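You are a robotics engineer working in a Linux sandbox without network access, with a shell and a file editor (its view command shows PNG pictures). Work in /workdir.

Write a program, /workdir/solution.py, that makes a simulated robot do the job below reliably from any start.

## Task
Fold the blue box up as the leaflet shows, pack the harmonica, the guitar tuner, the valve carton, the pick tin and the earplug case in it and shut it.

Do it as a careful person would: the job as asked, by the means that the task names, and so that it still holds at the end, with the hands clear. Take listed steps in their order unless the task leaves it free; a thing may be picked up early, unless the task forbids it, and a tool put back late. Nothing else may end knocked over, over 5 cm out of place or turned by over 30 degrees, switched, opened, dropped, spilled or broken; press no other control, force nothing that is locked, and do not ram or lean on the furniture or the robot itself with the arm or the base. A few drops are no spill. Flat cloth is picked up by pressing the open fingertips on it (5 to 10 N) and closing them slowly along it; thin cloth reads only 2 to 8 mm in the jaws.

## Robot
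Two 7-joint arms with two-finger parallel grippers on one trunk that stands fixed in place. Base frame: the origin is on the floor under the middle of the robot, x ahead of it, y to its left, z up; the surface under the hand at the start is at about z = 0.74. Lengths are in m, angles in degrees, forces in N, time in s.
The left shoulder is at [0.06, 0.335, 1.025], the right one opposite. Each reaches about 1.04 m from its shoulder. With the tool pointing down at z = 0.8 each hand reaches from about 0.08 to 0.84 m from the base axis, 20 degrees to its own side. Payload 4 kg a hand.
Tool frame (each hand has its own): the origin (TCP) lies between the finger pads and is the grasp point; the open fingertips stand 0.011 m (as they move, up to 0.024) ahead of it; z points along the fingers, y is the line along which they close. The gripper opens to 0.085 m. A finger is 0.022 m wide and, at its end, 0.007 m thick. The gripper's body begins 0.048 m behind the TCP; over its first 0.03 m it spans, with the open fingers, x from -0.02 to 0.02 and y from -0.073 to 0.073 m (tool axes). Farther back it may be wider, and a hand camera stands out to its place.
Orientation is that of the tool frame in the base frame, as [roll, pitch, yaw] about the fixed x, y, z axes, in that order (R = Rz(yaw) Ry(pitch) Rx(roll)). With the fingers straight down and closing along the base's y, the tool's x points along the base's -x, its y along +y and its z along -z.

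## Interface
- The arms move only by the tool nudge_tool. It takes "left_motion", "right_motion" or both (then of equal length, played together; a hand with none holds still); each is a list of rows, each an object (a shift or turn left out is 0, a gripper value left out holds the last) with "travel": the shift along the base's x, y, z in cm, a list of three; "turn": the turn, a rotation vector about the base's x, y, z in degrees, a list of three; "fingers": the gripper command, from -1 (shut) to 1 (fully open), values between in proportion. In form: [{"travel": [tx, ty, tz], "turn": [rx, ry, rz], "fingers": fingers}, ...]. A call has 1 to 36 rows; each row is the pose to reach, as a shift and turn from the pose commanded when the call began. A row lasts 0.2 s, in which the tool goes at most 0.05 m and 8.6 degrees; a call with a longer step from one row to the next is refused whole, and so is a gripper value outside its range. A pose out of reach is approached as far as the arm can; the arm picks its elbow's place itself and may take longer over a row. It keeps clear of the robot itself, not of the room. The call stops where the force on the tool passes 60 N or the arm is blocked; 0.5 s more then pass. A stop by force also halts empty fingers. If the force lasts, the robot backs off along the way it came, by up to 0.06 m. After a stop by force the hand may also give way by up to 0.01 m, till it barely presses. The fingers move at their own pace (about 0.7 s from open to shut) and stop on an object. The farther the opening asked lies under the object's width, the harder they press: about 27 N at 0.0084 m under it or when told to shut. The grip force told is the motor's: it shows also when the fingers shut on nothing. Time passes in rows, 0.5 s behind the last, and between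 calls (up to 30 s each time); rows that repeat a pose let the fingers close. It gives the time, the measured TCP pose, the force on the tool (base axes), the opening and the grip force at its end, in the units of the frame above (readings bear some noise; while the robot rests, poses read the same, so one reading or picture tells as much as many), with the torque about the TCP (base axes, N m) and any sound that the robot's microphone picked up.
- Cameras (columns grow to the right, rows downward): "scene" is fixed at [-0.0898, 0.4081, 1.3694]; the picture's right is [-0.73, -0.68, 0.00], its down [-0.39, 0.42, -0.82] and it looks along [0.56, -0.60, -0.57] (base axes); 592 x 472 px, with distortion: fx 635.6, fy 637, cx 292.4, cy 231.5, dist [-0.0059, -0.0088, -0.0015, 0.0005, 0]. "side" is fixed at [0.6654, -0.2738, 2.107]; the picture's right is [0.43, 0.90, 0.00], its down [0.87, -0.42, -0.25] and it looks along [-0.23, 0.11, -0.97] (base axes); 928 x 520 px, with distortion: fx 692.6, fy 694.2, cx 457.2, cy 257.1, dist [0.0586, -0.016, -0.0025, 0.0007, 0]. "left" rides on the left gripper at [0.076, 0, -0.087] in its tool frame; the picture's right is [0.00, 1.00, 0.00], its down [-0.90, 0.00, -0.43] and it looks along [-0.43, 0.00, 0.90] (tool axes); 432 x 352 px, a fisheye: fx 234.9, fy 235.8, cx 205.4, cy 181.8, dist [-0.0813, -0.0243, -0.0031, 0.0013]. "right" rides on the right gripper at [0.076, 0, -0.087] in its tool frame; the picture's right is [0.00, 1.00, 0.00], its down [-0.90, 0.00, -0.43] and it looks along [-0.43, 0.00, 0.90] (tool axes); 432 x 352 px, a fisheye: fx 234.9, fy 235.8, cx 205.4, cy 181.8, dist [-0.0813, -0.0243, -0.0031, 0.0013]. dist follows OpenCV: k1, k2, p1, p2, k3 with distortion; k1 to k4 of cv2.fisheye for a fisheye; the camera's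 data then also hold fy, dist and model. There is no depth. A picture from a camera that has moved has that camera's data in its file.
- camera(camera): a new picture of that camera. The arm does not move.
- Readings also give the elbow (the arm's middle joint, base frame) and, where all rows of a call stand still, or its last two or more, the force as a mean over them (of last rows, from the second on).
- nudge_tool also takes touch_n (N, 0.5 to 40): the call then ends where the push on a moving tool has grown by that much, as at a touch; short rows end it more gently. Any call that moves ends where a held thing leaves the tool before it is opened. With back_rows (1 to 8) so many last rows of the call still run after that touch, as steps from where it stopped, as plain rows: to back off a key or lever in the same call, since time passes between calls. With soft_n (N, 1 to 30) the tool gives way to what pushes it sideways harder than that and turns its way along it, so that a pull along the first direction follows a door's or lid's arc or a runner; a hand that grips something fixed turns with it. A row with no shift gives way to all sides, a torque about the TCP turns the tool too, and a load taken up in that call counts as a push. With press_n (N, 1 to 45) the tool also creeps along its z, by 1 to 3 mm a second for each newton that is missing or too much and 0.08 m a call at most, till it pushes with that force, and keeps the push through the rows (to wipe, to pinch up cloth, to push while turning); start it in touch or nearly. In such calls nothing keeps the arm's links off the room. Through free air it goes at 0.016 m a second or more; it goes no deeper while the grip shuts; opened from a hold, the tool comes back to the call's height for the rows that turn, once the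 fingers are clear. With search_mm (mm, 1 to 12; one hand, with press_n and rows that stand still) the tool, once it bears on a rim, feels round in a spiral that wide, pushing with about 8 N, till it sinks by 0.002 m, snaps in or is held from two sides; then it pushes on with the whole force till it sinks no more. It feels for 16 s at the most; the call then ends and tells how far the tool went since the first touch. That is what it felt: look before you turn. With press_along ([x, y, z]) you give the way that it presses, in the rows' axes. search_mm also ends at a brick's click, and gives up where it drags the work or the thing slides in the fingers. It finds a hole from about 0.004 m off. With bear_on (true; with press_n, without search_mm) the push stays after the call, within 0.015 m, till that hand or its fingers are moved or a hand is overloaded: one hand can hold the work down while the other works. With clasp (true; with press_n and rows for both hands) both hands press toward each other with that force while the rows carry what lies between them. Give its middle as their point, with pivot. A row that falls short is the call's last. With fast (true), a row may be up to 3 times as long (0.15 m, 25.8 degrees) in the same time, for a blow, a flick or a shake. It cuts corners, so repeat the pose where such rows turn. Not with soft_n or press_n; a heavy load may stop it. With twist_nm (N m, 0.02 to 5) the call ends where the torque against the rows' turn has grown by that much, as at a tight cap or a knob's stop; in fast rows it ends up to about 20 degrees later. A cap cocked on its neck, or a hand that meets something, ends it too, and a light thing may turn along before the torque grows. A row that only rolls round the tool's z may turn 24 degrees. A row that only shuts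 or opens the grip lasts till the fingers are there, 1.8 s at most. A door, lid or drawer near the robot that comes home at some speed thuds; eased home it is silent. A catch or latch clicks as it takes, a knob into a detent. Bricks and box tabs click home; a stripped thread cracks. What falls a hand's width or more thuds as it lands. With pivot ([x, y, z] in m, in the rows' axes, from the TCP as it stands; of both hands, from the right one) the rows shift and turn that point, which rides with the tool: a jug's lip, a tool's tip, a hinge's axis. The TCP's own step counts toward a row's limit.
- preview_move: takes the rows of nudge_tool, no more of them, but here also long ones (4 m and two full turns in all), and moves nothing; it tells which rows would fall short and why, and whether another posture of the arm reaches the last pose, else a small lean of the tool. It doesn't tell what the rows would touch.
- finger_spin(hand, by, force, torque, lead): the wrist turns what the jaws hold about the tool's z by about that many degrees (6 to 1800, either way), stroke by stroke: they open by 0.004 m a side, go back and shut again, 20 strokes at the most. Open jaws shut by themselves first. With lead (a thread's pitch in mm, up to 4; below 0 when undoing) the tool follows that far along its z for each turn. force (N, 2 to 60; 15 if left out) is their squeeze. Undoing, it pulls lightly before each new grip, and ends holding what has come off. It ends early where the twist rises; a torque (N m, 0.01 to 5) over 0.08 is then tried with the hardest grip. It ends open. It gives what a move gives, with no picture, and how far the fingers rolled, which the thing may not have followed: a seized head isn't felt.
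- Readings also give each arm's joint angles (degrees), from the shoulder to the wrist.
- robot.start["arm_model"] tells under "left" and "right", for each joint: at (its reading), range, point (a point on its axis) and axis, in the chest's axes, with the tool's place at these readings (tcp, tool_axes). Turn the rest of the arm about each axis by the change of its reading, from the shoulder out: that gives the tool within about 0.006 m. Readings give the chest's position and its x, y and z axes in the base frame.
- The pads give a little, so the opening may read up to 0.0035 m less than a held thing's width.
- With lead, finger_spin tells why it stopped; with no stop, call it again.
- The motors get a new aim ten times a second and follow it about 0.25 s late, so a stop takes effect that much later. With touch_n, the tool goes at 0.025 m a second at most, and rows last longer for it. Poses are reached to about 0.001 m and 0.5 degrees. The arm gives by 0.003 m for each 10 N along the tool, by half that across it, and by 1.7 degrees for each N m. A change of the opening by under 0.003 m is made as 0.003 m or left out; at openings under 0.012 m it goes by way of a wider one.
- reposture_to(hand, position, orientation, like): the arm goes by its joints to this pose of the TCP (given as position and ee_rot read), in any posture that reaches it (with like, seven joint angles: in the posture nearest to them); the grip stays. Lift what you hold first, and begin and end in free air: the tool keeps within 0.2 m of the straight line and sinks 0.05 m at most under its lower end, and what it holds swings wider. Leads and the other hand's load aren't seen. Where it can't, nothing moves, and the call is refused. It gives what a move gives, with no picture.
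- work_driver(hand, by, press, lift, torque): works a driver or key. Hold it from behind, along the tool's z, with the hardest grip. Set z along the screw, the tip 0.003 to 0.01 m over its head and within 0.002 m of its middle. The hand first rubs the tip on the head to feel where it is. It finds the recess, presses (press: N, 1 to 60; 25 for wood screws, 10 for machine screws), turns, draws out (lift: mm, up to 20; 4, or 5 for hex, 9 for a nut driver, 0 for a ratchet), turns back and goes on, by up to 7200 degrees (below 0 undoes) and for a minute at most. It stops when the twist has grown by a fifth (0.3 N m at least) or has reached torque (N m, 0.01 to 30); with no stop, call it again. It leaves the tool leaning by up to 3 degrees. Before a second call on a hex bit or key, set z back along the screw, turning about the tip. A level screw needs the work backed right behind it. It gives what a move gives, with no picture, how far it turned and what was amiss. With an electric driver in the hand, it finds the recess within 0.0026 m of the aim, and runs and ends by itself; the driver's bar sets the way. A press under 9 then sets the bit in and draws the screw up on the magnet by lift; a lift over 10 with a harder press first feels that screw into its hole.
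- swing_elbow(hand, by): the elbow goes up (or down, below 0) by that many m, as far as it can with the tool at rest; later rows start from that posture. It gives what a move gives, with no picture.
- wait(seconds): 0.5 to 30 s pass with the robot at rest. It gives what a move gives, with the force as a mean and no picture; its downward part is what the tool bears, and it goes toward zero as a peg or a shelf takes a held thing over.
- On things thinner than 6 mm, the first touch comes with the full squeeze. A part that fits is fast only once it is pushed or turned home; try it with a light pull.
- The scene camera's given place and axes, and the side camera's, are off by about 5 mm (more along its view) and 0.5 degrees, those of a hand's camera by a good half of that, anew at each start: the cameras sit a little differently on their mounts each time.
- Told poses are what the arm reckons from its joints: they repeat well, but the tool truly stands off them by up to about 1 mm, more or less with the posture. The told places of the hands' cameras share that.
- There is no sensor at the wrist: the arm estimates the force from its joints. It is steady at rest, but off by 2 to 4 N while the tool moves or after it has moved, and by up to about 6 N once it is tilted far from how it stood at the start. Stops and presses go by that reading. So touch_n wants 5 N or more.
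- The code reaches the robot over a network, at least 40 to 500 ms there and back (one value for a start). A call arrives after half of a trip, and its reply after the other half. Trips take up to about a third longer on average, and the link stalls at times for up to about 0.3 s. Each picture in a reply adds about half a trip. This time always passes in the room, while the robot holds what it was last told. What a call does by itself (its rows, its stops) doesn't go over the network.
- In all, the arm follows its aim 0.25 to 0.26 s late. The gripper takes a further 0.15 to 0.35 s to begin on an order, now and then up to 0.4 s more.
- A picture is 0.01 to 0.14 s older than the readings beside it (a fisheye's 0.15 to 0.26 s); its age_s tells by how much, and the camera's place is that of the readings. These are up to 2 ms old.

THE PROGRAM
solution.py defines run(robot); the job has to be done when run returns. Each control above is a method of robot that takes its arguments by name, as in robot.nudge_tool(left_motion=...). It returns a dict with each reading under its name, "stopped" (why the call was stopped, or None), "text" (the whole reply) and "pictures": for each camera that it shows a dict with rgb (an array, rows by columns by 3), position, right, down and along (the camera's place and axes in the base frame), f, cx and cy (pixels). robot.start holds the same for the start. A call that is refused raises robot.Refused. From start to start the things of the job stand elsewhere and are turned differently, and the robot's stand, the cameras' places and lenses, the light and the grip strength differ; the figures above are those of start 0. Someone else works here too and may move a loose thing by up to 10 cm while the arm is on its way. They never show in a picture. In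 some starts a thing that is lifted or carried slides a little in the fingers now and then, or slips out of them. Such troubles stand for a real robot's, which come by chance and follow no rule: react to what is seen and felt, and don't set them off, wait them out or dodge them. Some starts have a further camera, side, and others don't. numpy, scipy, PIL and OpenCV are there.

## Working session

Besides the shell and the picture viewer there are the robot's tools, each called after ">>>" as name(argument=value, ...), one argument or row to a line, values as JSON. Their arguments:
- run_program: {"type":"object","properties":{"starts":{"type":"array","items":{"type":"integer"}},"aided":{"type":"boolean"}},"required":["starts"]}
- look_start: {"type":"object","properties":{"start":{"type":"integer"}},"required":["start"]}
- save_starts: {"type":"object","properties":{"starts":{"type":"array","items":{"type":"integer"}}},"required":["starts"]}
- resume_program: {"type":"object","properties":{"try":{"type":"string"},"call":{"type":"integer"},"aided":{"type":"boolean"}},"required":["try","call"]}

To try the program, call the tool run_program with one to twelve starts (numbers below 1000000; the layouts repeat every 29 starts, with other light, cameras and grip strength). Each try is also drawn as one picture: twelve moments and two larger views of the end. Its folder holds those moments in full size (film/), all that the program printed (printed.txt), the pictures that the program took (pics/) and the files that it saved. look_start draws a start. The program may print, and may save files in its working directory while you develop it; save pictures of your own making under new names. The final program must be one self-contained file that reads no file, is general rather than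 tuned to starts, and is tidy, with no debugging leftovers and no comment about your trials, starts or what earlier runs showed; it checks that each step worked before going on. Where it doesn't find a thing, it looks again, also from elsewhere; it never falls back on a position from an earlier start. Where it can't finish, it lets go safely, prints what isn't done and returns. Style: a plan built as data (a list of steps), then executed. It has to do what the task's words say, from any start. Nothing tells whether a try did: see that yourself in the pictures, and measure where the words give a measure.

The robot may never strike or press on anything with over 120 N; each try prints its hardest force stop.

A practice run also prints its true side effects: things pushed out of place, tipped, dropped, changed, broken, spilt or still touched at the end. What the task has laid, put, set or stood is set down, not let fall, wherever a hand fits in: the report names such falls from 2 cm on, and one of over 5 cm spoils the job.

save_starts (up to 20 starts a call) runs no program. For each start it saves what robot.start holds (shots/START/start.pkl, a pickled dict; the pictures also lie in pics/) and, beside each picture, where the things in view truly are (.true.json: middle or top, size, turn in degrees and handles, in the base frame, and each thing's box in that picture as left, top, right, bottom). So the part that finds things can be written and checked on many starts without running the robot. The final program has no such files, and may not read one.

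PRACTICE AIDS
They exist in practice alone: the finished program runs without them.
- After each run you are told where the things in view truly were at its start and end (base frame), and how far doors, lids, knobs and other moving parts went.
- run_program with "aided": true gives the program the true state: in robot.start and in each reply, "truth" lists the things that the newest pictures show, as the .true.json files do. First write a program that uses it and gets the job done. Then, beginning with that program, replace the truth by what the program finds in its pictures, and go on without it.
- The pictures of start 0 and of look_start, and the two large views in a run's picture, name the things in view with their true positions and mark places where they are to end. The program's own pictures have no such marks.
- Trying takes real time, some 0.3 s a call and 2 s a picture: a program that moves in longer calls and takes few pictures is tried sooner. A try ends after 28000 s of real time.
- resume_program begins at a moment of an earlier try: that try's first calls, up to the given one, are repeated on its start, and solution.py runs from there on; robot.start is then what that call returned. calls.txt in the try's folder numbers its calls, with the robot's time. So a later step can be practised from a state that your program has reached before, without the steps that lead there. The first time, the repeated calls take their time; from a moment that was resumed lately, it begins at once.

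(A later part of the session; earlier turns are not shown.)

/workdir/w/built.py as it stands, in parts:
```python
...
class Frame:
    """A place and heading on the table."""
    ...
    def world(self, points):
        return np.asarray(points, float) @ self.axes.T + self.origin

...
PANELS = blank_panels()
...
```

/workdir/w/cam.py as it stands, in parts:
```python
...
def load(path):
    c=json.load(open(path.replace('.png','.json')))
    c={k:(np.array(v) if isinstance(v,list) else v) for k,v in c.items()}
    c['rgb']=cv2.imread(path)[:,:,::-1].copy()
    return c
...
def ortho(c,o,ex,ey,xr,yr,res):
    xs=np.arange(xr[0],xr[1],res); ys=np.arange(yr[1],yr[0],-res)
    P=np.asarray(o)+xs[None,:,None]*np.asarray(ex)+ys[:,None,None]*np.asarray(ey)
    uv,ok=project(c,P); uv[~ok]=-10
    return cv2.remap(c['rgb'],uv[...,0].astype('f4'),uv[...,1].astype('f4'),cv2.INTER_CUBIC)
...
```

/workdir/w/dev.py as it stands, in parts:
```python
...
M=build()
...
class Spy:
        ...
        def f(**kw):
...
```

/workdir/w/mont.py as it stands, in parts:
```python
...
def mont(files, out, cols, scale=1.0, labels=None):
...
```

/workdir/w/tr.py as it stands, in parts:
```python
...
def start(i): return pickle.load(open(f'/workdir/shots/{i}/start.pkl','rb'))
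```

```bash
cd /workdir; cat w/m2_vision.py
```

```text
# ---------------------------------------------------------------------------- the box as a model

TABLE = 740.0
BOARD = 3.2


class Panel:
    """One panel of the blank. Its outline and crease are given as they lie in the flat blank."""

    def __init__(self, parent, hinge, out, corners):
        self.parent, self.hinge, self.out = parent, vec(*hinge, BOARD / 2), vec(*out, 0)
        self.corners = vec(*corners)
        ends = np.roll(self.corners, -1, axis=0)
        self.outline = np.vstack([np.linspace(a, b, int(np.linalg.norm(b - a) // 14) + 1, endpoint=False)
                                  for a, b in zip(self.corners, ends)])

    def on_crease(self, points):
        return np.abs((points - self.hinge[:2]) @ self.out[:2]) < (0.01 if self.parent else 0)

    def holds(self, points):
        """Which of the flat points lie within the outline, which is convex."""
        sides = np.roll(self.corners, -1, axis=0) - self.corners
        offsets = points[:, None] - self.corners
        turns = sides[:, 0] * offsets[..., 1] - sides[:, 1] * offsets[..., 0]
        return (turns > 0).all(axis=1) | (turns < 0).all(axis=1)


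def mirrored(half):
    return list(half) + [(-x, y) for x, y in half[::-1]]


def blank_panels():
    panels = {
        "floor": Panel(None, (0, 0), (0, 0), mirrored([(96.6, -81.6), (96.6, 81.6)])),
        "front wall": Panel("floor", (0, -81.6), (0, -1), mirrored([(98.2, -81.6), (98.2, -134.6)])),
        "wall top": Panel("front wall", (0, -134.6), (0, -1), mirrored([(93, -134.6), (93, -141.4)])),
        "inner wall": Panel("wall top", (0, -141.4), (0, -1), mirrored([(92.5, -141.4), (90, -192.8)])),
        "back wall": Panel("floor", (0, 81.6), (0, 1), mirrored([(96, 81.6), (96, 134.8)])),
        "lid": Panel("back wall", (0, 134.8), (0, 1), mirrored([(92, 134.8), (92, 288)])),
        "flap": Panel("lid", (0, 288), (0, 1), mirrored([(87, 288), (75, 332.5)]))}
    for name, sx in (("near", 1), ("far", -1)):
        def at(*corners):
            return [(sx * x, y) for x, y in corners]
        side = name + " side"
        panels[side] = Panel("floor", (sx * 96.6, 0), (sx, 0), at((96.6, -78.2), (149.6, -78.2), (149.6, 78.2), (96.6, 78.2)))
        for end, sy in (("front", -1), ("back", 1)):
            ear = [(x, sy * y) for x, y in ((99.8, 78.2), (148, 78.2), (148, 119), (138.5, 137), (99.8, 137))]
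            panels[f"{name} {end} ear"] = Panel(side, (0, sy * 78.2), (0, sy), at(*ear))
        panels[name + " wing"] = Panel("lid", (sx * 92, 0), (sx, 0), at(
            (92, 141), (101, 145), (113, 155), (125, 170), (137, 190), (137, 263), (92, 279)))
    return panels


PANELS = blank_panels()
SLOTS = vec(*[[(sx * x, y, BOARD) for x, y in ((35, -77), (71.5, -77), (71.5, -72.4), (35, -72.4))] for sx in (1, -1)])


def cut_edges(name):
    """Which stretches of a panel's outline are cut, and show brown, and not creased."""
    starts = PANELS[name].outline
    ends = np.roll(starts, -1, axis=0)
    creases = [panel for other, panel in PANELS.items() if name in (other, panel.parent)]
    return ~np.any([panel.on_crease(starts) & panel.on_crease(ends) for panel in creases], axis=0)


CUT = {name: cut_edges(name) for name in PANELS}


def place_panels(frame, angles):
    """Each panel's rotation and shift from the flat blank into the base frame."""
    places = {}
    for name, panel in PANELS.items():
        axes, shift = places.get(panel.parent, (frame.axes, frame.origin))
        if angles.get(name):
            fold = turn(np.cross(panel.out, Z), angles[name])
            axes, shift = axes @ fold, shift + axes @ (panel.hinge - fold @ panel.hinge)
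        places[name] = axes, shift
    return places


# ---------------------------------------------------------------------------- seeing

MOUNT_DOUBT = vec(3, 3, 3, 0.3, 0.3, 0.3, 0.5)


class View:
    """A hand camera's picture.

    The mount holds what the camera's told place is off by (shift, turn), and how far blur moves edges.
    The blockers are balls (x, y, z, radius) that cover the robot's own arms.
    """

    def __init__(self, picture, mount, blockers):
        self.rgb = np.asarray(picture["rgb"], np.float32)
        self.lens = {key: picture[key] for key in ("f", "fy", "cx", "cy", "dist")}
        self.told = vec(*picture["position"]) * 1000, np.column_stack([picture[k] for k in ("right", "down", "along")])
        self.mount = mount
        red, blue = self.rgb[..., 0], self.rgb[..., 2]
        self.blue = np.clip(((blue - red) / (blue + red + 12) - 0.03) / 0.36 + 0.5, 0, 1)
        self.clear = self.unblocked(blockers)

    def place(self):
        position, axes = self.told
        return position + axes @ self.mount[:3], axes @ from_rotvec(self.mount[3:6])

    def spread(self, angle):
        return angle * np.polyval(list(self.lens["dist"])[::-1] + [1.0], angle ** 2)

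    def project(self, points):
        position, axes = self.place()
        local = (points - position) @ axes
        off = np.maximum(np.hypot(local[..., 0], local[..., 1]), 1e-9)
        scale = self.spread(np.minimum(np.arctan2(off, local[..., 2]), 1.3)) / off
        lens = self.lens
        return local[..., :2] * scale[..., None] * (lens["f"], lens["fy"]) + (lens["cx"], lens["cy"])

    def unblocked(self, blockers):
        lens, (position, axes) = self.lens, self.place()
        rows, columns = np.indices(self.blue.shape)
        flat = np.dstack([(columns - lens["cx"]) / lens["f"], (rows - lens["cy"]) / lens["fy"]])
        off = np.maximum(np.linalg.norm(flat, axis=2), 1e-9)
        angle = np.interp(off, self.spread(np.linspace(0, 1.3, 99)), np.linspace(0, 1.3, 99))
        rays = np.dstack([flat * (np.sin(angle) / off)[..., None], np.cos(angle)]) @ axes.T
        clear = (angle < 1.08) & (rows > 1) & (columns > 1) & (rows < rows.max() - 1) & (columns < columns.max() - 1)
        for ball in blockers:
            toward_ball = ball[:3] - position
            clear &= rays @ toward_ball < np.sqrt(max(toward_ball @ toward_ball - ball[3] ** 2, 1.0))
        return clear

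    def sample(self, image, points):
        """The image's values at points of the room, and whether each point is in sight."""
        pixels = self.project(points).astype(np.float32)
        return (cv2.remap(image, pixels, None, cv2.INTER_LINEAR),
                cv2.remap(self.clear.astype(np.uint8), pixels, None, cv2.INTER_NEAREST) > 0)

    def rims(self, frame, angles):
        """The stretches of each panel's cut edges that this camera sees."""
        eye, places, seen = self.place()[0], place_panels(frame, angles), {}
        for name, (axes, shift) in places.items():
            starts = PANELS[name].outline
            ends = np.roll(starts, -1, axis=0)
            middles, outward = (starts + ends) / 2, (ends - starts) @ [[0, -1], [1, 0]]
            outward *= np.sign(np.sum(outward * (middles - starts.mean(axis=0)), axis=1))[:, None]
            facing = np.sum(outward * (((eye - shift) @ axes)[:2] - middles), axis=1) > 0
            index = np.flatnonzero(CUT[name] & facing)
            points = np.column_stack([middles[index], np.full(len(index), BOARD / 2)]) @ axes.T + shift
            for other, (other_axes, other_shift) in places.items():
                if other != name and len(index):
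                    near, far = (eye - other_shift) @ other_axes, (points - other_shift) @ other_axes
                    face = BOARD if near[2] > BOARD / 2 else 0.0
                    with np.errstate(all="ignore"):
                        part = (face - near[2]) / (far[:, 2] - near[2])
                        hidden = (part > 0) & (part < 1) & PANELS[other].holds((near + part[:, None] * (far - near))[:, :2])
                    index, points = index[~hidden], points[~hidden]
            seen[name] = index
        return seen

    def drawn(self, frame, angles, rims=None, fine=3):
        """How blue each pixel would be if the box stood so."""
        rims = self.rims(frame, angles) if rims is None else rims
        canvas, eye, brown = np.zeros(np.multiply(self.blue.shape, fine), np.uint8), self.place()[0], []

        def pixels(points):
            return np.rint(((self.project(points) + 0.5) * fine - 0.5) * 16).astype(np.int32)
        for name, (axes, shift) in place_panels(frame, angles).items():
            flat = PANELS[name].outline @ axes[:, :2].T + shift
            faces = pixels(np.stack([flat, flat + axes[:, 2] * BOARD]))
            ends = np.roll(faces, -1, axis=1)
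            edges = np.stack([faces[0], ends[0], ends[1], faces[1]], axis=1)
            for polygon in [faces[int((eye - shift) @ axes[:, 2] > BOARD / 2)], *edges[~CUT[name]]]:
                cv2.fillPoly(canvas, [polygon], 255, shift=4)
            brown += list(edges[rims[name]])
        if angles.get("front wall", 0) < 20:
            brown += list(pixels(frame.world(SLOTS)))
        for polygon in brown:
            cv2.fillPoly(canvas, [polygon], 0, shift=4)
        share = cv2.resize(canvas, self.blue.shape[::-1], interpolation=cv2.INTER_AREA).astype(np.float32) / 255
        share = cv2.GaussianBlur(share, (0, 0), 0.9)
        return share / (share + np.float32(np.exp(self.mount[6])) * (1 - share))

    def misfit(self, frame, angles):
        return float(np.sum(np.square(self.drawn(frame, angles) - self.blue)[self.clear]))


def fit_box(views, frame, angles, free=(), mounts=(), blurs=(4, 2, 1, 0.5, 0.5)):
    """Adjusts the box's place, the free creases' angles and the given mounts until drawing and pictures agree."""
    angles = dict(angles)
    steps = np.concatenate([vec(0.6, 0.6, 0.25), np.full(len(free), 1.0)] + [MOUNT_DOUBT / 3] * len(mounts))
    doubts = np.concatenate([vec(50, 50, 20), np.full(len(free), 20.0)] + [MOUNT_DOUBT] * len(mounts))
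    values = np.concatenate([vec(*frame.origin[:2], frame.yaw), [angles.get(name, 0.0) for name in free], *mounts])
    expected = np.where(np.arange(len(values)) < 3 + len(free), values, 0.0)

    def adopt(values):
        angles.update(zip(free, values[3:].tolist()))
        for k, mount in enumerate(mounts):
            mount[:] = values[3 + len(free) + 7 * k:][:7]
        return Frame((values[0], values[1], TABLE), values[2])

    for blur in blurs:
        normal, pull = np.diag(doubts ** -2), (expected - values) / doubts ** 2
        for view in views:
            rims = view.rims(adopt(values), angles)
            mask = view.clear.astype(np.float32)

            def gap(values):
                return cv2.GaussianBlur((view.drawn(adopt(values), angles, rims) - view.blue) * mask, (0, 0), blur)
            middle = gap(values)
            weight = (mask * 0.05 / (1 + np.square(middle / 0.3)) ** 2).ravel()
            slopes = np.zeros((len(values), middle.size), np.float32)
            for k, step in enumerate(np.diag(steps)):
                if k < 3 + len(free) or mounts[(k - 3 - len(free)) // 7] is view.mount:
                    slopes[k] = (gap(values + step) - gap(values - step)).ravel() / (2 * steps[k])
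            normal += (slopes * weight) @ slopes.T
            pull -= slopes @ (weight * middle.ravel())
        values = values + np.linalg.solve(normal, pull)
    return adopt(values), angles
```

```bash
cd /workdir; cat w/m3_job.py; cat w/dev.py; cat w/close_ok.py; cat solution.py
```

```text
# ---------------------------------------------------------------------------- the job

SAFE_HEIGHT = 110.0
HOME = {LEFT: (vec(480, 200, 990), (-15, 28, -45, 82, 20, 76, 60)),
        RIGHT: (vec(480, -230, 990), (-20, 28, -50, 85, 22, 76, 60))}


class Job:
    def __init__(self, robot):
        self.rig = Rig(robot)
        self.arms = self.rig.arms
        self.box = None
        self.table = {LEFT: 739.5, RIGHT: 739.3}

    # -- motion in the box frame

    def tip(self, hand):
        return self.box.local(self.arms[hand].tip)

    def aim(self, hand):
        return self.box.local(self.arms[hand].aim_tip)

    def axes(self, hand):
        return self.box.axes.T @ self.arms[hand].aim_axes

    def force(self, hand):
        return self.arms[hand].force @ self.box.axes

    def reachable(self, hand, tip, axes, about=None):
        about = None if about is None else self.box.axes @ about
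        return self.box.axes.T @ self.arms[hand].within_reach(self.box.world(tip), self.box.axes @ axes, about)

    def go(self, paths, step=45.0, **options):
        def placed(tip, axes=None, opening=None):
            return (None if tip is None else self.box.world(tip),
                    None if axes is None else self.box.axes @ axes, opening)
        return self.rig.move({hand: [placed(*w) for w in path] for hand, path in paths.items()}, step, **options)

    def over(self, hand, tip, axes, opening=0.0, height=SAFE_HEIGHT):
        """A path that rises, crosses above the box and comes down to the given pose."""
        poses = []
        for spot, tool in ((self.aim(hand), self.axes(hand)), (tip, axes)):
            spot = vec(spot[0], spot[1], max(spot[2], height))
            poses.append((spot, self.reachable(hand, spot, tool)))
        middle, tool = self.arms[hand].halfway(*((self.box.world(s), self.box.axes @ t) for s, t in poses))
        return [poses[0], (self.box.local(middle), self.box.axes.T @ tool, opening), poses[1], (tip, axes)]

    def home(self):
        for hand, (tip, joints) in HOME.items():
            self.rig.reposture(hand, tip, upright(-Y if hand == LEFT else Y), joints)

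    def hold_path(self, hand, spot, axes):
        axes = self.reachable(hand, vec(*spot, BOARD), axes)
        return self.over(hand, vec(*spot, BOARD + 8 + tip_drop(axes)), axes)

    def give(self, hand, force):
        return self.arms[hand].give(self.box.axes @ force) @ self.box.axes

    def bear(self, hand, force, height=BOARD):
        """Presses the fingertips down on what lies at the given height."""
        idle, tip = self.force(hand)[2], self.aim(hand)
        tip[2] = height + tip_drop(self.axes(hand))
        give = self.give(hand, Z)
        force = min(force, 29.0 / np.linalg.norm(give))
        self.go({hand: [(tip,), (tip - give * force,)]}, step=6)
        if self.force(hand)[2] - idle < 0.6 * force:
            raise Failed("nothing bears the hand")

    def press_edge(self, hand, edge, out, force):
        """Slides the fingertip along the table against a panel's cut edge until it pushes hard enough.

        Returns how far the aim then lies from the edge, and the force that the idle arm reads.
        """
        spot = edge + corner_offset(self.axes(hand), out)
        self.go({hand: [(spot + out * 7 + Z * 3,)]}, step=15)
        idle = self.force(hand)
        down, inward = -self.give(hand, Z * 7), -self.give(hand, out)
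        self.go({hand: [(spot + out * 7 + down,), (spot + down,), (spot + down + inward * force - out * 2,)]}, step=4)
        for _ in range(4):
            missing = force - (self.force(hand) - idle) @ out
            if missing < 2.0:
                break
            self.go({hand: [(self.aim(hand) + (inward - out * 0.2) * missing,)]}, step=5)
        return self.aim(hand) - down - spot, idle

    def lift_edge(self, hand, hinge, out, length, axes, first=32):
        """Raises a flat panel to 60 degrees by friction on its cut edge.

        The first, short lift sets the crease, so that in the second the finger stands well under the edge.
        """
        edge = hinge + out * length
        for _ in range(4):
            strain, idle = self.press_edge(hand, edge, out, 15.0)
            arc = [hinge + out * length * cos(a) + Z * length * sin(a) + strain for a in np.linspace(0, first, 5)[1:]]
            self.go({hand: self.corner_path(hand, arc, axes, out)}, step=9)
            lifted = (self.force(hand) - idle) @ out > 4.0
            self.go({hand: [(self.tip(hand) + out * 18,)]})
            if lifted:
                break
        strain, _ = self.press_edge(hand, edge, out, 8.0)
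        return [hinge + out * length * cos(a) + Z * length * (sin(a) - sin(10))
                + strain * np.interp(a, (25, 60), (1, 0.4)) for a in (15, 22, 30, 40, 50, 60)]

    def corner_path(self, hand, points, axes, out):
        """Waypoints that carry the fingers' leading lower edge through the points."""
        path = []
        for point in points:
            tool = self.reachable(hand, point, axes, about=out)
            path.append((point + corner_offset(tool, out), tool))
        return path

    def fold_flap(self, hand, hinge, out, length, angle, seconds, axes):
        lift = self.lift_edge(hand, hinge, out, length, axes)
        radius = length - 12
        over = [hinge + Z * BOARD / 2 + radius * (out * cos(a) + Z * sin(a))
                + (BOARD / 2 - 3.5) * (out * sin(a) - Z * cos(a)) for a in np.linspace(90, angle, 6)]
        self.go({hand: self.corner_path(hand, lift, axes, out)}, step=7)
        self.go({hand: self.corner_path(hand, over, axes, out)}, step=10)
        self.rig.wait(seconds)
        self.go({hand: self.corner_path(hand, over[-2::-2] + [hinge + out * 20 + Z * (length + 10)], axes, out)}, step=20)

    def edge_path(self, hand, hinge, out, length, axes):
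        return self.over(hand, *self.corner_path(hand, [hinge + out * (length + 7) + Z * 8], axes, out)[0])

    def fold_ear(self, hand, sx, sy, angle, seconds, axes):
        hinge = vec(96.6 * sx, 78.2 * sy, 22)
        axes = self.reachable(hand, hinge, axes)

        def spot(a, clear=0.0):
            along, normal = vec(-sx * sin(a), sy * cos(a), 0), vec(sx * cos(a), sy * sin(a), 0)
            half = FINGER_HALF_WIDTH * abs(axes[:, 0] @ normal) + FINGER_THICKNESS * abs(axes[:, 1] @ normal)
            return hinge + along * 38 + normal * (BOARD / 2 + half + clear)
        self.go({hand: self.over(hand, spot(0, 22), axes, height=80)})
        self.go({hand: [(spot(a),) for a in np.linspace(0, angle, 11)]}, step=14)
        self.rig.wait(seconds)
        self.go({hand: [(spot(a),) for a in np.linspace(angle, 65, 5)[1:]] + [(spot(65) + Z * 55,)]}, step=25)

    def nudge_side(self, hand, sx, axes):
        out = X * sx
        spot = lambda x: self.corner_path(hand, [vec(x * sx, -20, 32)], axes, out)[0]
        self.go({hand: self.over(hand, *spot(118), height=80) + [spot(104)]})
        self.go({hand: [spot(94)] * 6 + [spot(108)]}, step=6)

    def crease_roll(self, hand, axes, seconds=8):
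        hinge, length = vec(0, -138.5, 0), 54.0

        def follow(points, step):
            self.go({hand: self.corner_path(hand, [vec(0, *p) for p in points], axes, -Y)}, step=step)
        strain, _ = self.press_edge(hand, hinge - Y * length, -Y, 14.0)
        arc = [hinge + length * (Z * sin(a) - Y * cos(a)) + strain for a in range(4, 53, 4)]
        self.go({hand: self.corner_path(hand, arc, axes, -Y)}, step=4.5)
        self.go({hand: [(self.tip(hand) - Y * 32,)] + self.corner_path(hand, [hinge - Y * (length + 5) + Z * 2], axes, -Y)}, step=25)
        follow(((-185, 3), (-177, 15), (-169, 22), (-162, 25)), 8)
        follow(((-153, 20), (-146, 12)), 6)
        for point in ((-137, 12), (-131, 22), (-126, 25), (-122, 19), (-120, 6)):
            follow([point], 5)
        self.rig.wait(seconds)
        follow(((-128, 18), (-138, 22), (-152, 20)), 12)

    def raise_front(self, hand, axes, seconds=6):
        hinge, length = vec(0, -81.6, 0), 58.5
        strain, _ = self.press_edge(hand, hinge - Y * length, -Y, 11.0)
        for part in ((5, 12, 20), (30, 45), (60, 75, 86)):
            arc = [hinge + np.interp(a, (0, 50), (length, 53)) * (Z * sin(a) - Y * cos(a)) - Z * np.interp(a, (0, 55, 80), (0, 0, 10))
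                   + strain * np.interp(a, (20, 60, 80), (1, 0.3, 0)) for a in part]
            self.go({hand: self.corner_path(hand, arc, axes, -Y)}, step=6)
        self.rig.wait(seconds)
        self.go({hand: self.corner_path(hand, [vec(0, -135, 35)], axes, -Y)}, step=15)

    def jaws(self, outer, inner, x_axis):
        across = inner - outer
        return ((outer + inner) / 2, upright(x_axis, (0, -np.degrees(np.arctan2(across[2], across[1])))),
                np.linalg.norm(across))

    def roll_front(self, hand, x_axis):
        wide = FULL_OPENING * vec(0, cos(45), sin(45))
        start = vec(0, -128, 22)
        self.go({hand: self.over(hand, *self.jaws(start, start + wide, x_axis), height=130)})
        up = [vec(0, -81.6, 1.6) + 38 * vec(0, -cos(a), sin(a)) for a in (45, 60, 75, 88)]
        self.go({hand: [self.jaws(o, o + wide, x_axis) for o in up]}, step=10)
        for outer_z, roll in ((40, 85), (40, 100), (38, 120), (34, 145), (28, 165)):
            self.go({hand: [self.jaws(vec(0, -82.5, outer_z), on_inner_wall(90, roll, 32, 0), x_axis)]}, step=8)
        self.go({hand: [(vec(0, -78, 24), upright(x_axis), 0.0)] * 4}, step=8)

    def lift_lid(self, hand, angle, seconds):
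        def pose(back, flap, radius):
            return on_lid(back, 0, LID, 0) + radius * toward(back + flap), upright(-X, (0, 90 - back - flap))
        self.go({hand: self.over(hand, *pose(0, 98, 62), opening=30.0, height=90) + [pose(0, 98, 20)]})
        self.go({hand: [(None, None, 0.0)]})
        self.go({hand: [pose(a, np.interp(a, (0, angle), (98, 92)), 20) for a in np.linspace(0, angle, 9)[1:]]}, step=15)
        self.rig.wait(seconds)
        self.go({hand: [pose(a, 98, 20) for a in np.linspace(angle, angle / 2, 4)[1:]]}, step=15)
        self.go({hand: [(None, None, 30.0)]})
        self.go({hand: [pose(angle / 2, 98, 65)]})

    def lid_pose(self, back, lid, clear=0.0, overlap=22.0):
        lean = np.interp(back + lid, (40, 75), (20, 0))
        if back + lid < 90:
            spot = on_lid(back, lid, LID, 0) + Y * BOARD / 2 - toward(90 - lean) * overlap
        else:
            spot = on_lid(back, lid, LID - overlap, BOARD / 2)
        return spot + toward(-lean) * (FINGER_HALF_WIDTH + clear), upright(Y, (0, lean))


LID = 153.2


def toward(angle):
    return Y * cos(angle) + Z * sin(angle)


def on_lid(back, lid, radius, off):
    """A point off the lid's middle plane, for given angles of the back wall and the lid."""
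    return vec(0, 81.6, BOARD / 2) + 53.2 * toward(back) + radius * toward(back + lid) + off * toward(back + lid - 90)


def on_inner_wall(wall, roll, radius, clear):
    """A point off the inner wall's outer face, for given angles of the front wall and the roll."""
    def along(angle):
        return Z * sin(angle) - Y * cos(angle)
    return (vec(0, -81.6, BOARD / 2) + 53 * along(wall) + 6.8 * along(wall + roll / 2) + radius * along(wall + roll)
            + (BOARD / 2 + clear) * along(wall + roll - 90))


def tip_drop(axes):
    """How far the closed fingers' lowest corner lies under the middle of their tip."""
    return FINGER_HALF_WIDTH * abs(axes[2, 0]) + 4.0 * abs(axes[2, 1])


def corner_offset(axes, out):
    """From the closed fingers' lower edge that faces against `out` to the middle of their tip."""
    return out * FINGER_HALF_WIDTH * abs(axes[:, 0] @ out) + Z * tip_drop(axes)


def on_flap(back, lid, flap, radius):
    """A point on the tuck flap's outer face."""
    total = back + lid + flap
    return on_lid(back, lid, LID, 0) + radius * toward(total) + BOARD / 2 * toward(total - 90)
"""development harness: builds the program from its parts, logs, saves and restores state"""
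import pickle, os, sys, time, types, glob, numpy as np
np.set_printoptions(precision=1,suppress=True,linewidth=200)
def build():
    src=''.join(open(f).read() for f in sorted(glob.glob('/workdir/w/m[0-9]_*.py')))
    m=types.ModuleType('M'); sys.modules['M']=m; exec(compile(src,'/workdir/w/built.py','exec'),m.__dict__)
    open('/workdir/w/built.py','w').write(src); return m
M=build()
def key(o): return '/workdir/w/states/%.1f_%s.pkl'%(o['t'],'_'.join('%.1f'%x for x in o['left_joint angles'][:3]+o['right_joint angles'][:3]))
def nearest(o):
    v=lambda f:np.array([float(x) for x in os.path.basename(f)[:-4].split('_')])
    want=v(key(o)); fs=glob.glob('/workdir/w/states/*.pkl'); d=[np.abs((v(f)-want)*[.1,1,1,1,1,1,1]).sum() for f in fs]
    if min(d)>1.0: print('STATE MISMATCH',min(d))
    return fs[int(np.argmin(d))]
class Spy:
    def __init__(s,robot):
        s.r=robot; s.start=robot.start; s.Refused=robot.Refused; s.n=0; s.T={}; s.fresh=set(); s.job=None; s.last=robot.start; s.log=[]; s.verbose=True; s.skip=(); s.note(robot.start); s.t0=time.time()
    def note(s,o):
        t=o.get('truth')
        if t is None: return
        s.fresh=set()
        for x in t: s.T[x['name']]=x; s.fresh.add(x['name'])
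    def ang(s,skip=()):
        return ' '.join(f"{''.join(w[0] for w in n[9:].split()) if len(n[9:].split())>1 else n[9:]}={t['now']:.0f}" for n,t in sorted(s.T.items()) if n.startswith('blue box') and 'now' in t and n in s.fresh and abs(t['now'])>0.6 and not any(k in n for k in s.skip))
    def __getattr__(s,name):
        def f(**kw):
            o=getattr(s.r,name)(**kw); s.n+=1; s.note(o); j=s.job
            if 'left_position' in o: s.last=o
            if name!='camera' and 'left_position' in o and j is not None and j.box is not None:
                hs=[h for h in M.HANDS if h+'_motion' in kw]
                txt=''
                for h in hs:
                    a=j.arms[h]; a.read(o)
                    txt+=f" {h[0].upper()}{j.tip(h)} F{np.round(j.force(h)).astype(int)}"+(f" w{a.opening:.1f}" if a.opening>0.5 else '')
                b=s.T.get('blue box')
                if b and 'blue box' in s.fresh: txt+=f" box{j.box.local(np.array(b['centre'])*1000)[:2]}{M.wrap(b['yaw']-j.box.yaw):.0f}"+(f"/tilt{b['tilt']}" if b['tilt'] else '')
                if hs and o['right_elbow'][1]<-0.45: txt+=f" ELB{o['right_elbow'][1]:.2f}"
                extra=[l[:110] for l in o['text'].split('\n') if l and not l.startswith(('stops so far','hardest press','t:','left_','right_','chest','left joints','right joints'))]
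                if s.verbose or extra: print(f"{s.n}",txt,s.ang(),*extra,flush=True)
                s.log.append((name,kw,{k:v for k,v in o.items() if k not in('pictures','text')},{h:(j.arms[h].aim_tcp,j.arms[h].aim_axes) for h in M.HANDS}))
            return o
        return f
    def true_frame(s):
        b=s.T['blue box']; c=np.array(b['centre'])*1000; yaw=b['yaw']
        A=[];B=[]
        for n,p in (('back wall',(0,81.6)),('front wall',(0,-81.6)),('left side',(-96.6,0)),('right side',(96.6,0))):
            if 'blue box '+n in s.fresh: A.append(p); B.append(np.array(s.T['blue box '+n]['pivot'][:2])*1000)
        if len(A)>=3:
            A=np.array(A+[(0,0)]);B=np.array(B+[c[:2]]);a=A-A.mean(0);b=B-B.mean(0)
            y=np.degrees(np.arctan2((a[:,0]*b[:,1]-a[:,1]*b[:,0]).sum(),(a*b).sum())); yaw=np.clip(M.wrap(y-yaw),-.5,.5)+yaw
            c[:2]=B.mean(0)-M.turn(M.Z,yaw)[:2,:2]@A.mean(0)
        return M.Frame([c[0],c[1],740.],yaw)
    def mark(s,label):
        j=s.job; j.rig.robot=None
        pickle.dump((j,s.n,label),open(key(s.last),'wb')); j.rig.robot=s
        print(f"== {label}: call {s.n} t={s.last['t']:.0f} wall={time.time()-s.t0:.0f}",s.ang(),flush=True)
        pickle.dump(s.log,open('log.pkl','wb'))
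def begin(robot):
    s=Spy(robot)
    if robot.start['t']>0:
        j,s.n,label=pickle.load(open(nearest(robot.start),'rb')); j.rig.robot=s; print('resumed after',label)
        st=pickle.load(open('/workdir/shots/1/start.pkl','rb'))
        for h,a in j.arms.items():
            if not hasattr(a,'model'): a.model=st['arm_model'][h]
    else:
        j=M.Job(s); label=None
    s.job=j
    return s,j,label
import sys; sys.path.insert(0,'/workdir/w')
from dev import *
globals().update({k:v for k,v in M.__dict__.items() if not k.startswith('__')})
def run(robot):
    s,j,label=begin(robot); s.skip=('ear','side','front wall','inner','wall top','wing')
    def look(): s.camera(camera='side'); j.box=s.true_frame()
    def go(*a,**k):
        r=j.go(*a,**k)
        if r: raise Failed(r)
    look(); s.verbose=False
    ax=upright(-X,(0,-52))
    go({LEFT:[(j.tip(LEFT)+Z*10,),(vec(-10,-20,80),),(vec(0,-110,80),ax),(vec(0,-105,42),),(vec(0,-87.5,42),)]})
    go({RIGHT:[(vec(0,285,200),upright(Y),0),j.lid_pose(38,0,18)]}); s.verbose=True
    for part in (((38,12),),((50,12),),((60,12),(77,12)),((90,12),(90,20)),((90,30),(90,45)),((90,58),)):
        go({RIGHT:[j.lid_pose(*a) for a in part]},step=15)
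    s.camera(camera='side'); s.mark('half')
    ax=upright(-X,(0,-35))
    def P(lid,f,clear=0,r=32): return (on_flap(89,lid,f,r)+toward(89+lid+f-90)*clear+vec(0,-4,3),ax)
    go({LEFT:[(vec(0,-140,55),),(vec(0,-140,150),),P(58,46,20)]})
    go({LEFT:[P(58,46),P(60,62)]},step=6)
    go({RIGHT:[(j.aim(RIGHT)+vec(0,8,14),),(vec(0,115,130),),(vec(0,115,42),)]})
    go({RIGHT:[(vec(0,94.2,42),)]},step=6); s.camera(camera='side'); s.mark('handed')
    for a in ((61,75),(62,90),(64,104),(71,104),(77,102)): go({LEFT:[P(*a)]},step=5)
    s.camera(camera='scene'); s.mark('tucked')
    go({LEFT:[(j.aim(LEFT)+vec(0,-22,2),)]},step=4); j.rig.wait(3)
    go({LEFT:[(vec(0,-95,115),),(vec(0,-55,115),),(vec(0,-55,95),)]})
    go({LEFT:[(vec(0,-57,60),),(vec(0,-57,58),)]},step=5); j.rig.wait(20); s.mark('pressed')
    go({LEFT:[(vec(0,-57,90),),(vec(0,-150,150),)]},step=8); j.rig.wait(3)
    go({RIGHT:[(vec(0,120,42),),(vec(0,220,150),)]},step=8); s.camera(camera='side')
    for k in range(3): j.rig.wait(15)
    s.camera(camera='scene')
import sys; sys.path.insert(0,'/workdir/w')
from dev import *
globals().update({k:v for k,v in M.__dict__.items() if not k.startswith('__')})
def run(robot):
    s,j,label=begin(robot); s.verbose=False; print('T0',time.time()%10000)
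    b=s.T['blue box']; j.box=Frame([b['centre'][0]*1000,b['centre'][1]*1000,740],b['yaw'])
    j.home()
    def view(hand,target,xa,H):
        ax=upright(xa); tip=vec(*target,H-111)+xa*(0.2*H-76)
        r=j.go({hand:j.over(hand,tip,j.reachable(hand,tip,ax),height=H-111)})
        j.rig.wait(0.5); s.camera(camera=hand)
        a=j.arms[hand]; print(hand,r,a.joints,np.array(s.last[hand+'_elbow'])*1000)
    for t,xa,H in (((0,70),X,330),((0,150),-Y,260),((0,70),-X,330),((0,20),Y,220)): view(RIGHT,t,xa,H)
    j.home()
    for t,xa,H in (((0,30),X,330),((0,0),Y,260),((0,30),-X,330),((0,-90),-X,220)): view(LEFT,t,xa,H)
    print('T1',time.time()%10000,s.last['t'])
```

```bash
cd /workdir; cat w/vt.py; cat w/cam.py; cat w/o2.py; cat w/p.sh; cat w/mont.py; ls runs | tail -12; ls runs/043_start3 runs/043_start3/pics; nproc; free -g; python3 -c "
import pickle
s=pickle.load(open('shots/3/start.pkl','rb')); print(s.keys()); 
for k,p in s['pictures'].items(): print(k,{a:(b if a!='rgb' else b.shape) for a,b in p.items()})
"; ls shots/3 shots/3/pics
```

```text
import sys,glob,json,time; sys.path.insert(0,'/workdir/w')
from dev import *
globals().update({k:v for k,v in M.__dict__.items() if not k.startswith('__')})
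from o2 import frame as tframe
np.set_printoptions(precision=2,suppress=True,linewidth=200)
def pic(path):
    c=json.load(open(path.replace('.png','.json'))); c['rgb']=cv2.imread(path)[:,:,::-1].copy(); return c
def balls(c,w=0):
    r,d,a=[np.array(c[k]) for k in ('right','down','along')]
    x=-0.9026*d-0.4305*a; z=-0.4305*d+0.9026*a; R=np.column_stack([x,r,z]); t=np.array(c['position'])*1000-R@vec(76,0,-87)
    ah=tip_ahead(w)
    B=[(0,s*y,zz,rad) for s in (1,-1) for y,zz,rad in ((w/2+3,ah-6,14),(w/2+5,ah-22,17),(w/2+14,ah-42,21),(w/4+36,-35,22),(w/8+46,-52,20),(25,-55,32))]
    return [np.append(t+R@vec(*b[:3]),b[3]) for b in B]
def overlay(v,fr,an,scale=2):
    im=cv2.resize(np.clip(v.rgb*1.3,0,255).astype('u1')[:,:,::-1],None,fx=scale,fy=scale,interpolation=cv2.INTER_CUBIC).copy()
    e=cv2.resize(v.drawn(fr,an),None,fx=scale,fy=scale)>0.5
    cs,_=cv2.findContours(e.astype('u1'),cv2.RETR_LIST,cv2.CHAIN_APPROX_NONE); cv2.drawContours(im,cs,-1,(0,0,255),1)
    cs,_=cv2.findContours(cv2.resize(v.clear.astype('u1'),None,fx=scale,fy=scale),cv2.RETR_LIST,cv2.CHAIN_APPROX_NONE); cv2.drawContours(im,cs,-1,(0,255,0),1)
    return im
def calib(run,i,pick=None):
    mounts={h:np.zeros(7) for h in HANDS}; views=[]
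    for h in HANDS:
        for k,f in enumerate(sorted(glob.glob(f'runs/{run}_start{i}/pics/*_{h}.png'))[1:]):
            if pick is None or k in pick: c=pic(f); views.append(View(c,mounts[h],balls(c)))
    c,yaw=tframe(i); fr=Frame((c[0]*1000+3,c[1]*1000-3,740),yaw+1); t=time.time()
    fr,an=fit_box(views,fr,{},mounts=list(mounts.values()),blurs=(4,2,1,1,.5,.5))
    print(i,fr.origin[:2]-c[:2]*1000,round(wrap(fr.yaw-yaw),2),mounts,round(time.time()-t,1))
    return views,fr
if __name__=='__main__':
    acc=[]
    for i in (3,10,20):
        views,fr=calib('043',i)
        print('   single',*[np.append(fr.local(f.origin)[:2],f.yaw-fr.yaw) for f in (fit_box([v],fr,{},blurs=(1,.5,.5))[0] for v in views)])
        ys,xs=np.meshgrid(np.arange(-205,345,0.4),np.arange(160,-160,-0.4))
        for v in views:
            b,ok=v.sample(v.blue,fr.world(np.dstack([xs,ys,np.full(xs.shape,3.2)]))); acc.append((b*ok,ok))
        if i==3: cv2.imwrite('w/b.png',np.hstack([overlay(views[k],fr,{}) for k in (4,1)]))
    m=sum(a for a,_ in acc)/np.maximum(sum(o.astype(float) for _,o in acc),1); np.save('w/blank.npy',m)
    im=cv2.cvtColor((m*255).astype('u1'),cv2.COLOR_GRAY2BGR)
    for p in PANELS.values(): cv2.polylines(im,[np.rint(np.column_stack([(p.corners[:,1]+205)/.4,(160-p.corners[:,0])/.4])).astype('i4')],True,(0,0,255),1)
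    cv2.imwrite('w/a.png',im)
import json, cv2, numpy as np
def load(path):
    c=json.load(open(path.replace('.png','.json')))
    c={k:(np.array(v) if isinstance(v,list) else v) for k,v in c.items()}
    c['rgb']=cv2.imread(path)[:,:,::-1].copy()
    return c
def project(c,P):
    P=np.asarray(P,float); d=P-c['position']
    x=d@c['right']; y=d@c['down']; z=d@c['along']
    k=c.get('dist'); 
    if c.get('model')=='fisheye':
        r=np.hypot(x,y); th=np.arctan2(r,z); t2=th*th
        s=th*(1+t2*(k[0]+t2*(k[1]+t2*(k[2]+t2*k[3]))))/np.maximum(r,1e-9)
        u,v=x*s,y*s; ok=th<1.25
    else:
        ok=z>0.01; z=np.maximum(z,0.01); a,b=x/z,y/z; r2=a*a+b*b
        if k is None: k=np.zeros(5)
        s=1+r2*(k[0]+r2*(k[1]+r2*k[4]))
        u=a*s+2*k[2]*a*b+k[3]*(r2+2*a*a); v=b*s+k[2]*(r2+2*b*b)+2*k[3]*a*b; ok&=r2<1.5
    return np.stack([u*c['f']+c['cx'],v*c.get('fy',c['f'])+c['cy']],-1),ok
def ortho(c,o,ex,ey,xr,yr,res):
    xs=np.arange(xr[0],xr[1],res); ys=np.arange(yr[1],yr[0],-res)
    P=np.asarray(o)+xs[None,:,None]*np.asarray(ex)+ys[:,None,None]*np.asarray(ey)
    uv,ok=project(c,P); uv[~ok]=-10
    return cv2.remap(c['rgb'],uv[...,0].astype('f4'),uv[...,1].astype('f4'),cv2.INTER_CUBIC)
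def persp(c,f=500,w=900,h=700,flip=False):
    s=-1 if flip else 1
    return ortho(c,c['position']+c['along'],s*c['right'],-s*c['down'],(-w/2/f,w/2/f),(-h/2/f,h/2/f),1/f)
import sys; sys.path.insert(0,'w')
from cam import *
import json
def frame(i):
    for n in ('scene','side','right','left'):
        try: d=json.load(open(f'shots/{i}/pics/000_{n}.true.json'))
        except: continue
        for x in (d if isinstance(d,list) else d['things']):
            if x['name']=='blue box': return np.array(x['centre']),x['yaw']
if __name__=='__main__':
  ims=[]
  for i,n in ((12,'side'),(26,'right')):
    c,yaw=frame(i); a=np.radians(yaw); ex=np.array([np.cos(a),np.sin(a),0]); ey=np.array([-np.sin(a),np.cos(a),0])
    im=ortho(load(f'shots/{i}/pics/000_{n}.png'),(c[0],c[1],0.7432),ey,-ex,(-0.22,0.36),(-0.17,0.17),0.0004)
    im=np.ascontiguousarray(np.clip(im*1.5,0,255).astype('u1')[:,:,::-1])
    for y in range(-200,360,20):
        u=int((y+220)/0.4); cv2.line(im,(u,0),(u,849),(0,255,255) if y%100==0 else (120,120,120),1); cv2.putText(im,str(y),(u,12),0,0.4,(0,0,255))
    for x in (-140,-120,-100,100,120,140):
        u=int((x+170)/0.4); cv2.line(im,(0,u),(1449,u),(120,120,120),1)
    ims.append(im)
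  cv2.imwrite('w/a.png',np.vstack(ims))
#!/bin/bash
# print the part of the newest run's log that the reply cuts off
d=$(ls -d /workdir/runs/*/ | tail -1); head -c -${1:-2900} $d/printed.txt | cut -c1-190
import sys, cv2, numpy as np
def mont(files, out, cols, scale=1.0, labels=None):
    ims=[cv2.imread(f) if isinstance(f,str) else f for f in files]
    ims=[cv2.resize(i,None,fx=scale,fy=scale,interpolation=cv2.INTER_AREA if scale<1 else cv2.INTER_CUBIC) for i in ims]
    h=max(i.shape[0] for i in ims); w=max(i.shape[1] for i in ims)
    rows=(len(ims)+cols-1)//cols
    M=np.zeros((rows*h,cols*w,3),np.uint8)
    for k,i in enumerate(ims):
        i=i.copy()
        lab=labels[k] if labels else (files[k].split('/')[-1] if isinstance(files[k],str) else str(k))
        cv2.putText(i,lab,(3,14),cv2.FONT_HERSHEY_SIMPLEX,0.45,(0,255,255),1)
        M[(k//cols)*h:(k//cols)*h+i.shape[0],(k%cols)*w:(k%cols)*w+i.shape[1]]=i
    cv2.imwrite(out,M)
if __name__=='__main__':
    mont(sys.argv[4:],sys.argv[1],int(sys.argv[2]),float(sys.argv[3]))
035_start1
036_start1
037_start1
038_start1
039_start1
040_start1
041_start1
042_start1
043_start10
043_start16
043_start20
043_start3
runs/043_start3:
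calls.txt
film
film.png
pics
printed.txt
solution.py

runs/043_start3/pics:
000_left.json
000_left.png
000_right.json
000_right.png
000_scene.json
000_scene.png
000_side.json
000_side.png
007_right.json
007_right.png
011_right.json
011_right.png
014_right.json
014_right.png
018_right.json
018_right.png
024_left.json
024_left.png
028_left.json
028_left.png
032_left.json
032_left.png
035_left.json
035_left.png
2
               total        used        free      shared  buff/cache   available
Mem:               3           0           3           0           0           3
Swap:              0           0           0
dict_keys(['stopped', 'text', 't', 'left_position', 'left_ee_rot', 'left_force', 'left_ft_torque', 'left_grip_width', 'left_gripper_force', 'left_joint angles', 'left_elbow', 'right_position', 'right_ee_rot', 'right_force', 'right_ft_torque', 'right_grip_width', 'right_gripper_force', 'right_joint angles', 'right_elbow', 'chest position', 'chest axes', 'pictures', 'arm_model'])
scene {'position': array([0.9599, 0.2671, 1.6479]), 'right': array([-0.5374,  0.8433,  0.    ]), 'down': array([ 0.7032,  0.4481, -0.552 ]), 'along': array([-0.4655, -0.2966, -0.8339]), 'f': 490.8, 'cx': 292.4, 'cy': 231.5, 'fy': 492.0, 'dist': array([-0.0059, -0.0088, -0.0015,  0.0005,  0.    ]), 'model': 'radial', 'age_s': 0.024, 'rgb': (472, 592, 3)}
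right {'position': array([ 0.4433, -0.1593,  1.0679]), 'right': array([7.e-04, 1.e+00, 3.e-04]), 'down': array([ 9.021e-01, -7.000e-04,  4.315e-01]), 'along': array([ 4.315e-01, -1.000e-04, -9.021e-01]), 'f': 234.9, 'cx': 205.4, 'cy': 181.8, 'fy': 235.8, 'dist': array([-0.0813, -0.0243, -0.0031,  0.0013]), 'model': 'fisheye', 'age_s': 0.171, 'rgb': (352, 432, 3)}
left {'position': array([0.4475, 0.3441, 1.1008]), 'right': array([ 1.7e-03,  1.0e+00, -4.0e-04]), 'down': array([ 0.9016, -0.0013,  0.4326]), 'along': array([ 0.4326, -0.0011, -0.9016]), 'f': 234.9, 'cx': 205.4, 'cy': 181.8, 'fy': 235.8, 'dist': array([-0.0813, -0.0243, -0.0031,  0.0013]), 'model': 'fisheye', 'age_s': 0.227, 'rgb': (352, 432, 3)}
side {'position': array([0.3197, 0.1155, 1.821 ]), 'right': array([-0.5897, -0.8076,  0.    ]), 'down': array([-0.7933,  0.5792, -0.1877]), 'along': array([ 0.1516, -0.1107, -0.9822]), 'f': 420.4, 'cx': 457.2, 'cy': 257.1, 'fy': 421.4, 'dist': array([ 0.0586, -0.016 , -0.0025,  0.0007,  0.    ]), 'model': 'radial', 'age_s': 0.024, 'rgb': (520, 928, 3)}
shots/3:
pics
start.pkl

shots/3/pics:
000_left.json
000_left.png
000_left.true.json
000_right.json
000_right.png
000_right.true.json
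000_scene.json
000_scene.png
000_scene.true.json
000_side.json
000_side.png
000_side.true.json
```

View /workdir/start0/pics/000_scene.png

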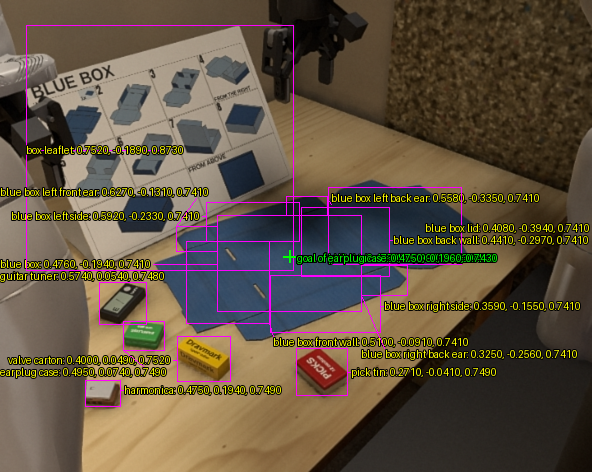

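```bash
cd /workdir; python3 -c "
import json
d=json.load(open('shots/3/pics/000_side.true.json'))
d=d if isinstance(d,list) else d['things']
for x in d: 
    if not x['name'].startswith('blue box ') : print(x)
"
cat > w/lay.py <<'E'
import sys,json,glob; sys.path.insert(0,'/workdir/w')
from dev import *
globals().update({k:v for k,v in M.__dict__.items() if not k.startswith('__')})
def truth(i):
    T={}
    for n in ('left','right','side','scene'):
        try: d=json.load(open(f'/workdir/shots/{i}/pics/000_{n}.true.json'))
        except: continue
        for x in (d if isinstance(d,list) else d['things']): T[x['name']]=x
    return T
if __name__=='__main__':
  for i in range(29):
    T=truth(i); b=T['blue box']; f=Frame([b['centre'][0]*1000,b['centre'][1]*1000,740],b['yaw']); l=T['box leaflet']
    print(i,f.origin[:2].astype(int),int(b['yaw']%360),'leaf',(np.array(l['centre'][:2])*1000).astype(int),int(l['yaw']%360),'|',*[f"{n[:4]}{tuple(int(v*1000) for v in T[n]['centre'][:2])}".replace(' ','') for n in T if not n.startswith(('blue','box leaf','goal'))])
E
python3 w/lay.py
```

```text
{'name': 'blue box', 'centre': [0.61, -0.157, 0.741], 'size': [0.193, 0.163, 0.003], 'yaw': 175.0, 'tilt': 0, 'foot_top_z': [0.74, 0.743], 'box': [431, 143, 521, 233]}
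{'name': 'harmonica', 'centre': [0.468, 0.066, 0.749], 'size': [0.102, 0.028, 0.019], 'yaw': -134.0, 'tilt': 0, 'foot_top_z': [0.74, 0.759], 'box': [419, 270, 460, 287]}
{'name': 'guitar tuner', 'centre': [0.621, 0.099, 0.748], 'size': [0.07, 0.036, 0.017], 'yaw': -128.0, 'tilt': 0, 'foot_top_z': [0.74, 0.757], 'box': [380, 231, 408, 247]}
{'name': 'valve carton', 'centre': [0.402, 0.2, 0.752], 'size': [0.07, 0.025, 0.025], 'yaw': -173.0, 'tilt': 0, 'foot_top_z': [0.74, 0.765], 'box': [398, 317, 425, 345]}
{'name': 'pick tin', 'centre': [0.712, 0.118, 0.749], 'size': [0.059, 0.041, 0.018], 'yaw': 87.0, 'tilt': 0, 'foot_top_z': [0.74, 0.758], 'box': [354, 203, 382, 228]}
{'name': 'earplug case', 'centre': [0.521, 0.247, 0.749], 'size': [0.048, 0.034, 0.019], 'yaw': 170.0, 'tilt': 0, 'foot_top_z': [0.74, 0.759], 'box': [359, 292, 379, 315]}
{'name': 'folded orange t-shirt', 'centre': [0.513, 0.441, 0.771], 'size': [0.189, 0.229, 0.021], 'yaw': -89.0, 'tilt': 0, 'foot_top_z': [0.761, 0.782], 'box': [251, 305, 356, 413]}
{'name': 'folded orange t-shirt', 'centre': [0.523, 0.445, 0.75], 'size': [0.189, 0.229, 0.021], 'yaw': -91.0, 'tilt': 0, 'foot_top_z': [0.738, 0.762]}
0 [ 476 -194] 161 leaf [ 752 -189] 265 | harm(475,194) guit(574,54) valv(400,49) pick(271,-41) earp(495,74)Traceback (most recent call last):
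  File "/workdir/w/lay.py", line 13, in <module>
    T=truth(i); b=T['blue box']; f=Frame([b['centre'][0]*1000,b['centre'][1]*1000,740],b['yaw']); l=T['box leaflet']
                                                                                                    ~^^^^^^^^^^^^^^^
KeyError: 'box leaflet'
```

```bash
cd /workdir; cat > w/lay.py <<'E'
import sys,json,glob; sys.path.insert(0,'/workdir/w')
from dev import *
globals().update({k:v for k,v in M.__dict__.items() if not k.startswith('__')})
def truth(i):
    T={}
    for j in (i,i+29,i+58):
      for n in ('left','right','side','scene'):
        try: d=json.load(open(f'/workdir/shots/{j}/pics/000_{n}.true.json'))
        except: continue
        for x in (d if isinstance(d,list) else d['things']): T.setdefault(x['name'],x)
    return T
if __name__=='__main__':
  from cam import load,ortho
  from mont import mont
  ims=[]
  for i in range(29):
    T=truth(i); b=T['blue box']; f=Frame([b['centre'][0]*1000,b['centre'][1]*1000,740],b['yaw'])
    cam='side' if glob.glob(f'shots/{i}/pics/000_side.png') else 'scene'
    # picture: up = +x, left = +y
    im=ortho(load(f'shots/{i}/pics/000_{cam}.png'),(0,0,0.74),(0,-1,0),(1,0,0),(-0.5,0.75),(0.12,0.92),0.004)[:,:,::-1].copy()
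    px=lambda p:np.rint(np.column_stack([(500-p[:,1])/4,(920-p[:,0])/4])).astype('i4')
    for p in PANELS.values(): cv2.polylines(im,[px(f.world(np.c_[p.corners,np.zeros(len(p.corners))]))],True,(255,255,0),1)
    for n,t in T.items():
        if n.startswith(('blue','goal')) or 'size' not in t: continue
        g=Frame([t['centre'][0]*1000,t['centre'][1]*1000,740],t['yaw']); a,c=np.array(t['size'][:2])*500
        col=(0,0,255) if n in('harmonica','guitar tuner','valve carton','pick tin','earplug case') else (0,255,0)
        cv2.polylines(im,[px(g.world([(a,c,0),(a,-c,0),(-a,-c,0),(-a,c,0)]))],True,col,1)
    ims.append(im)
  mont(ims,'w/a.png',5)
E
python3 w/lay.py
```

```text
(no output)
```

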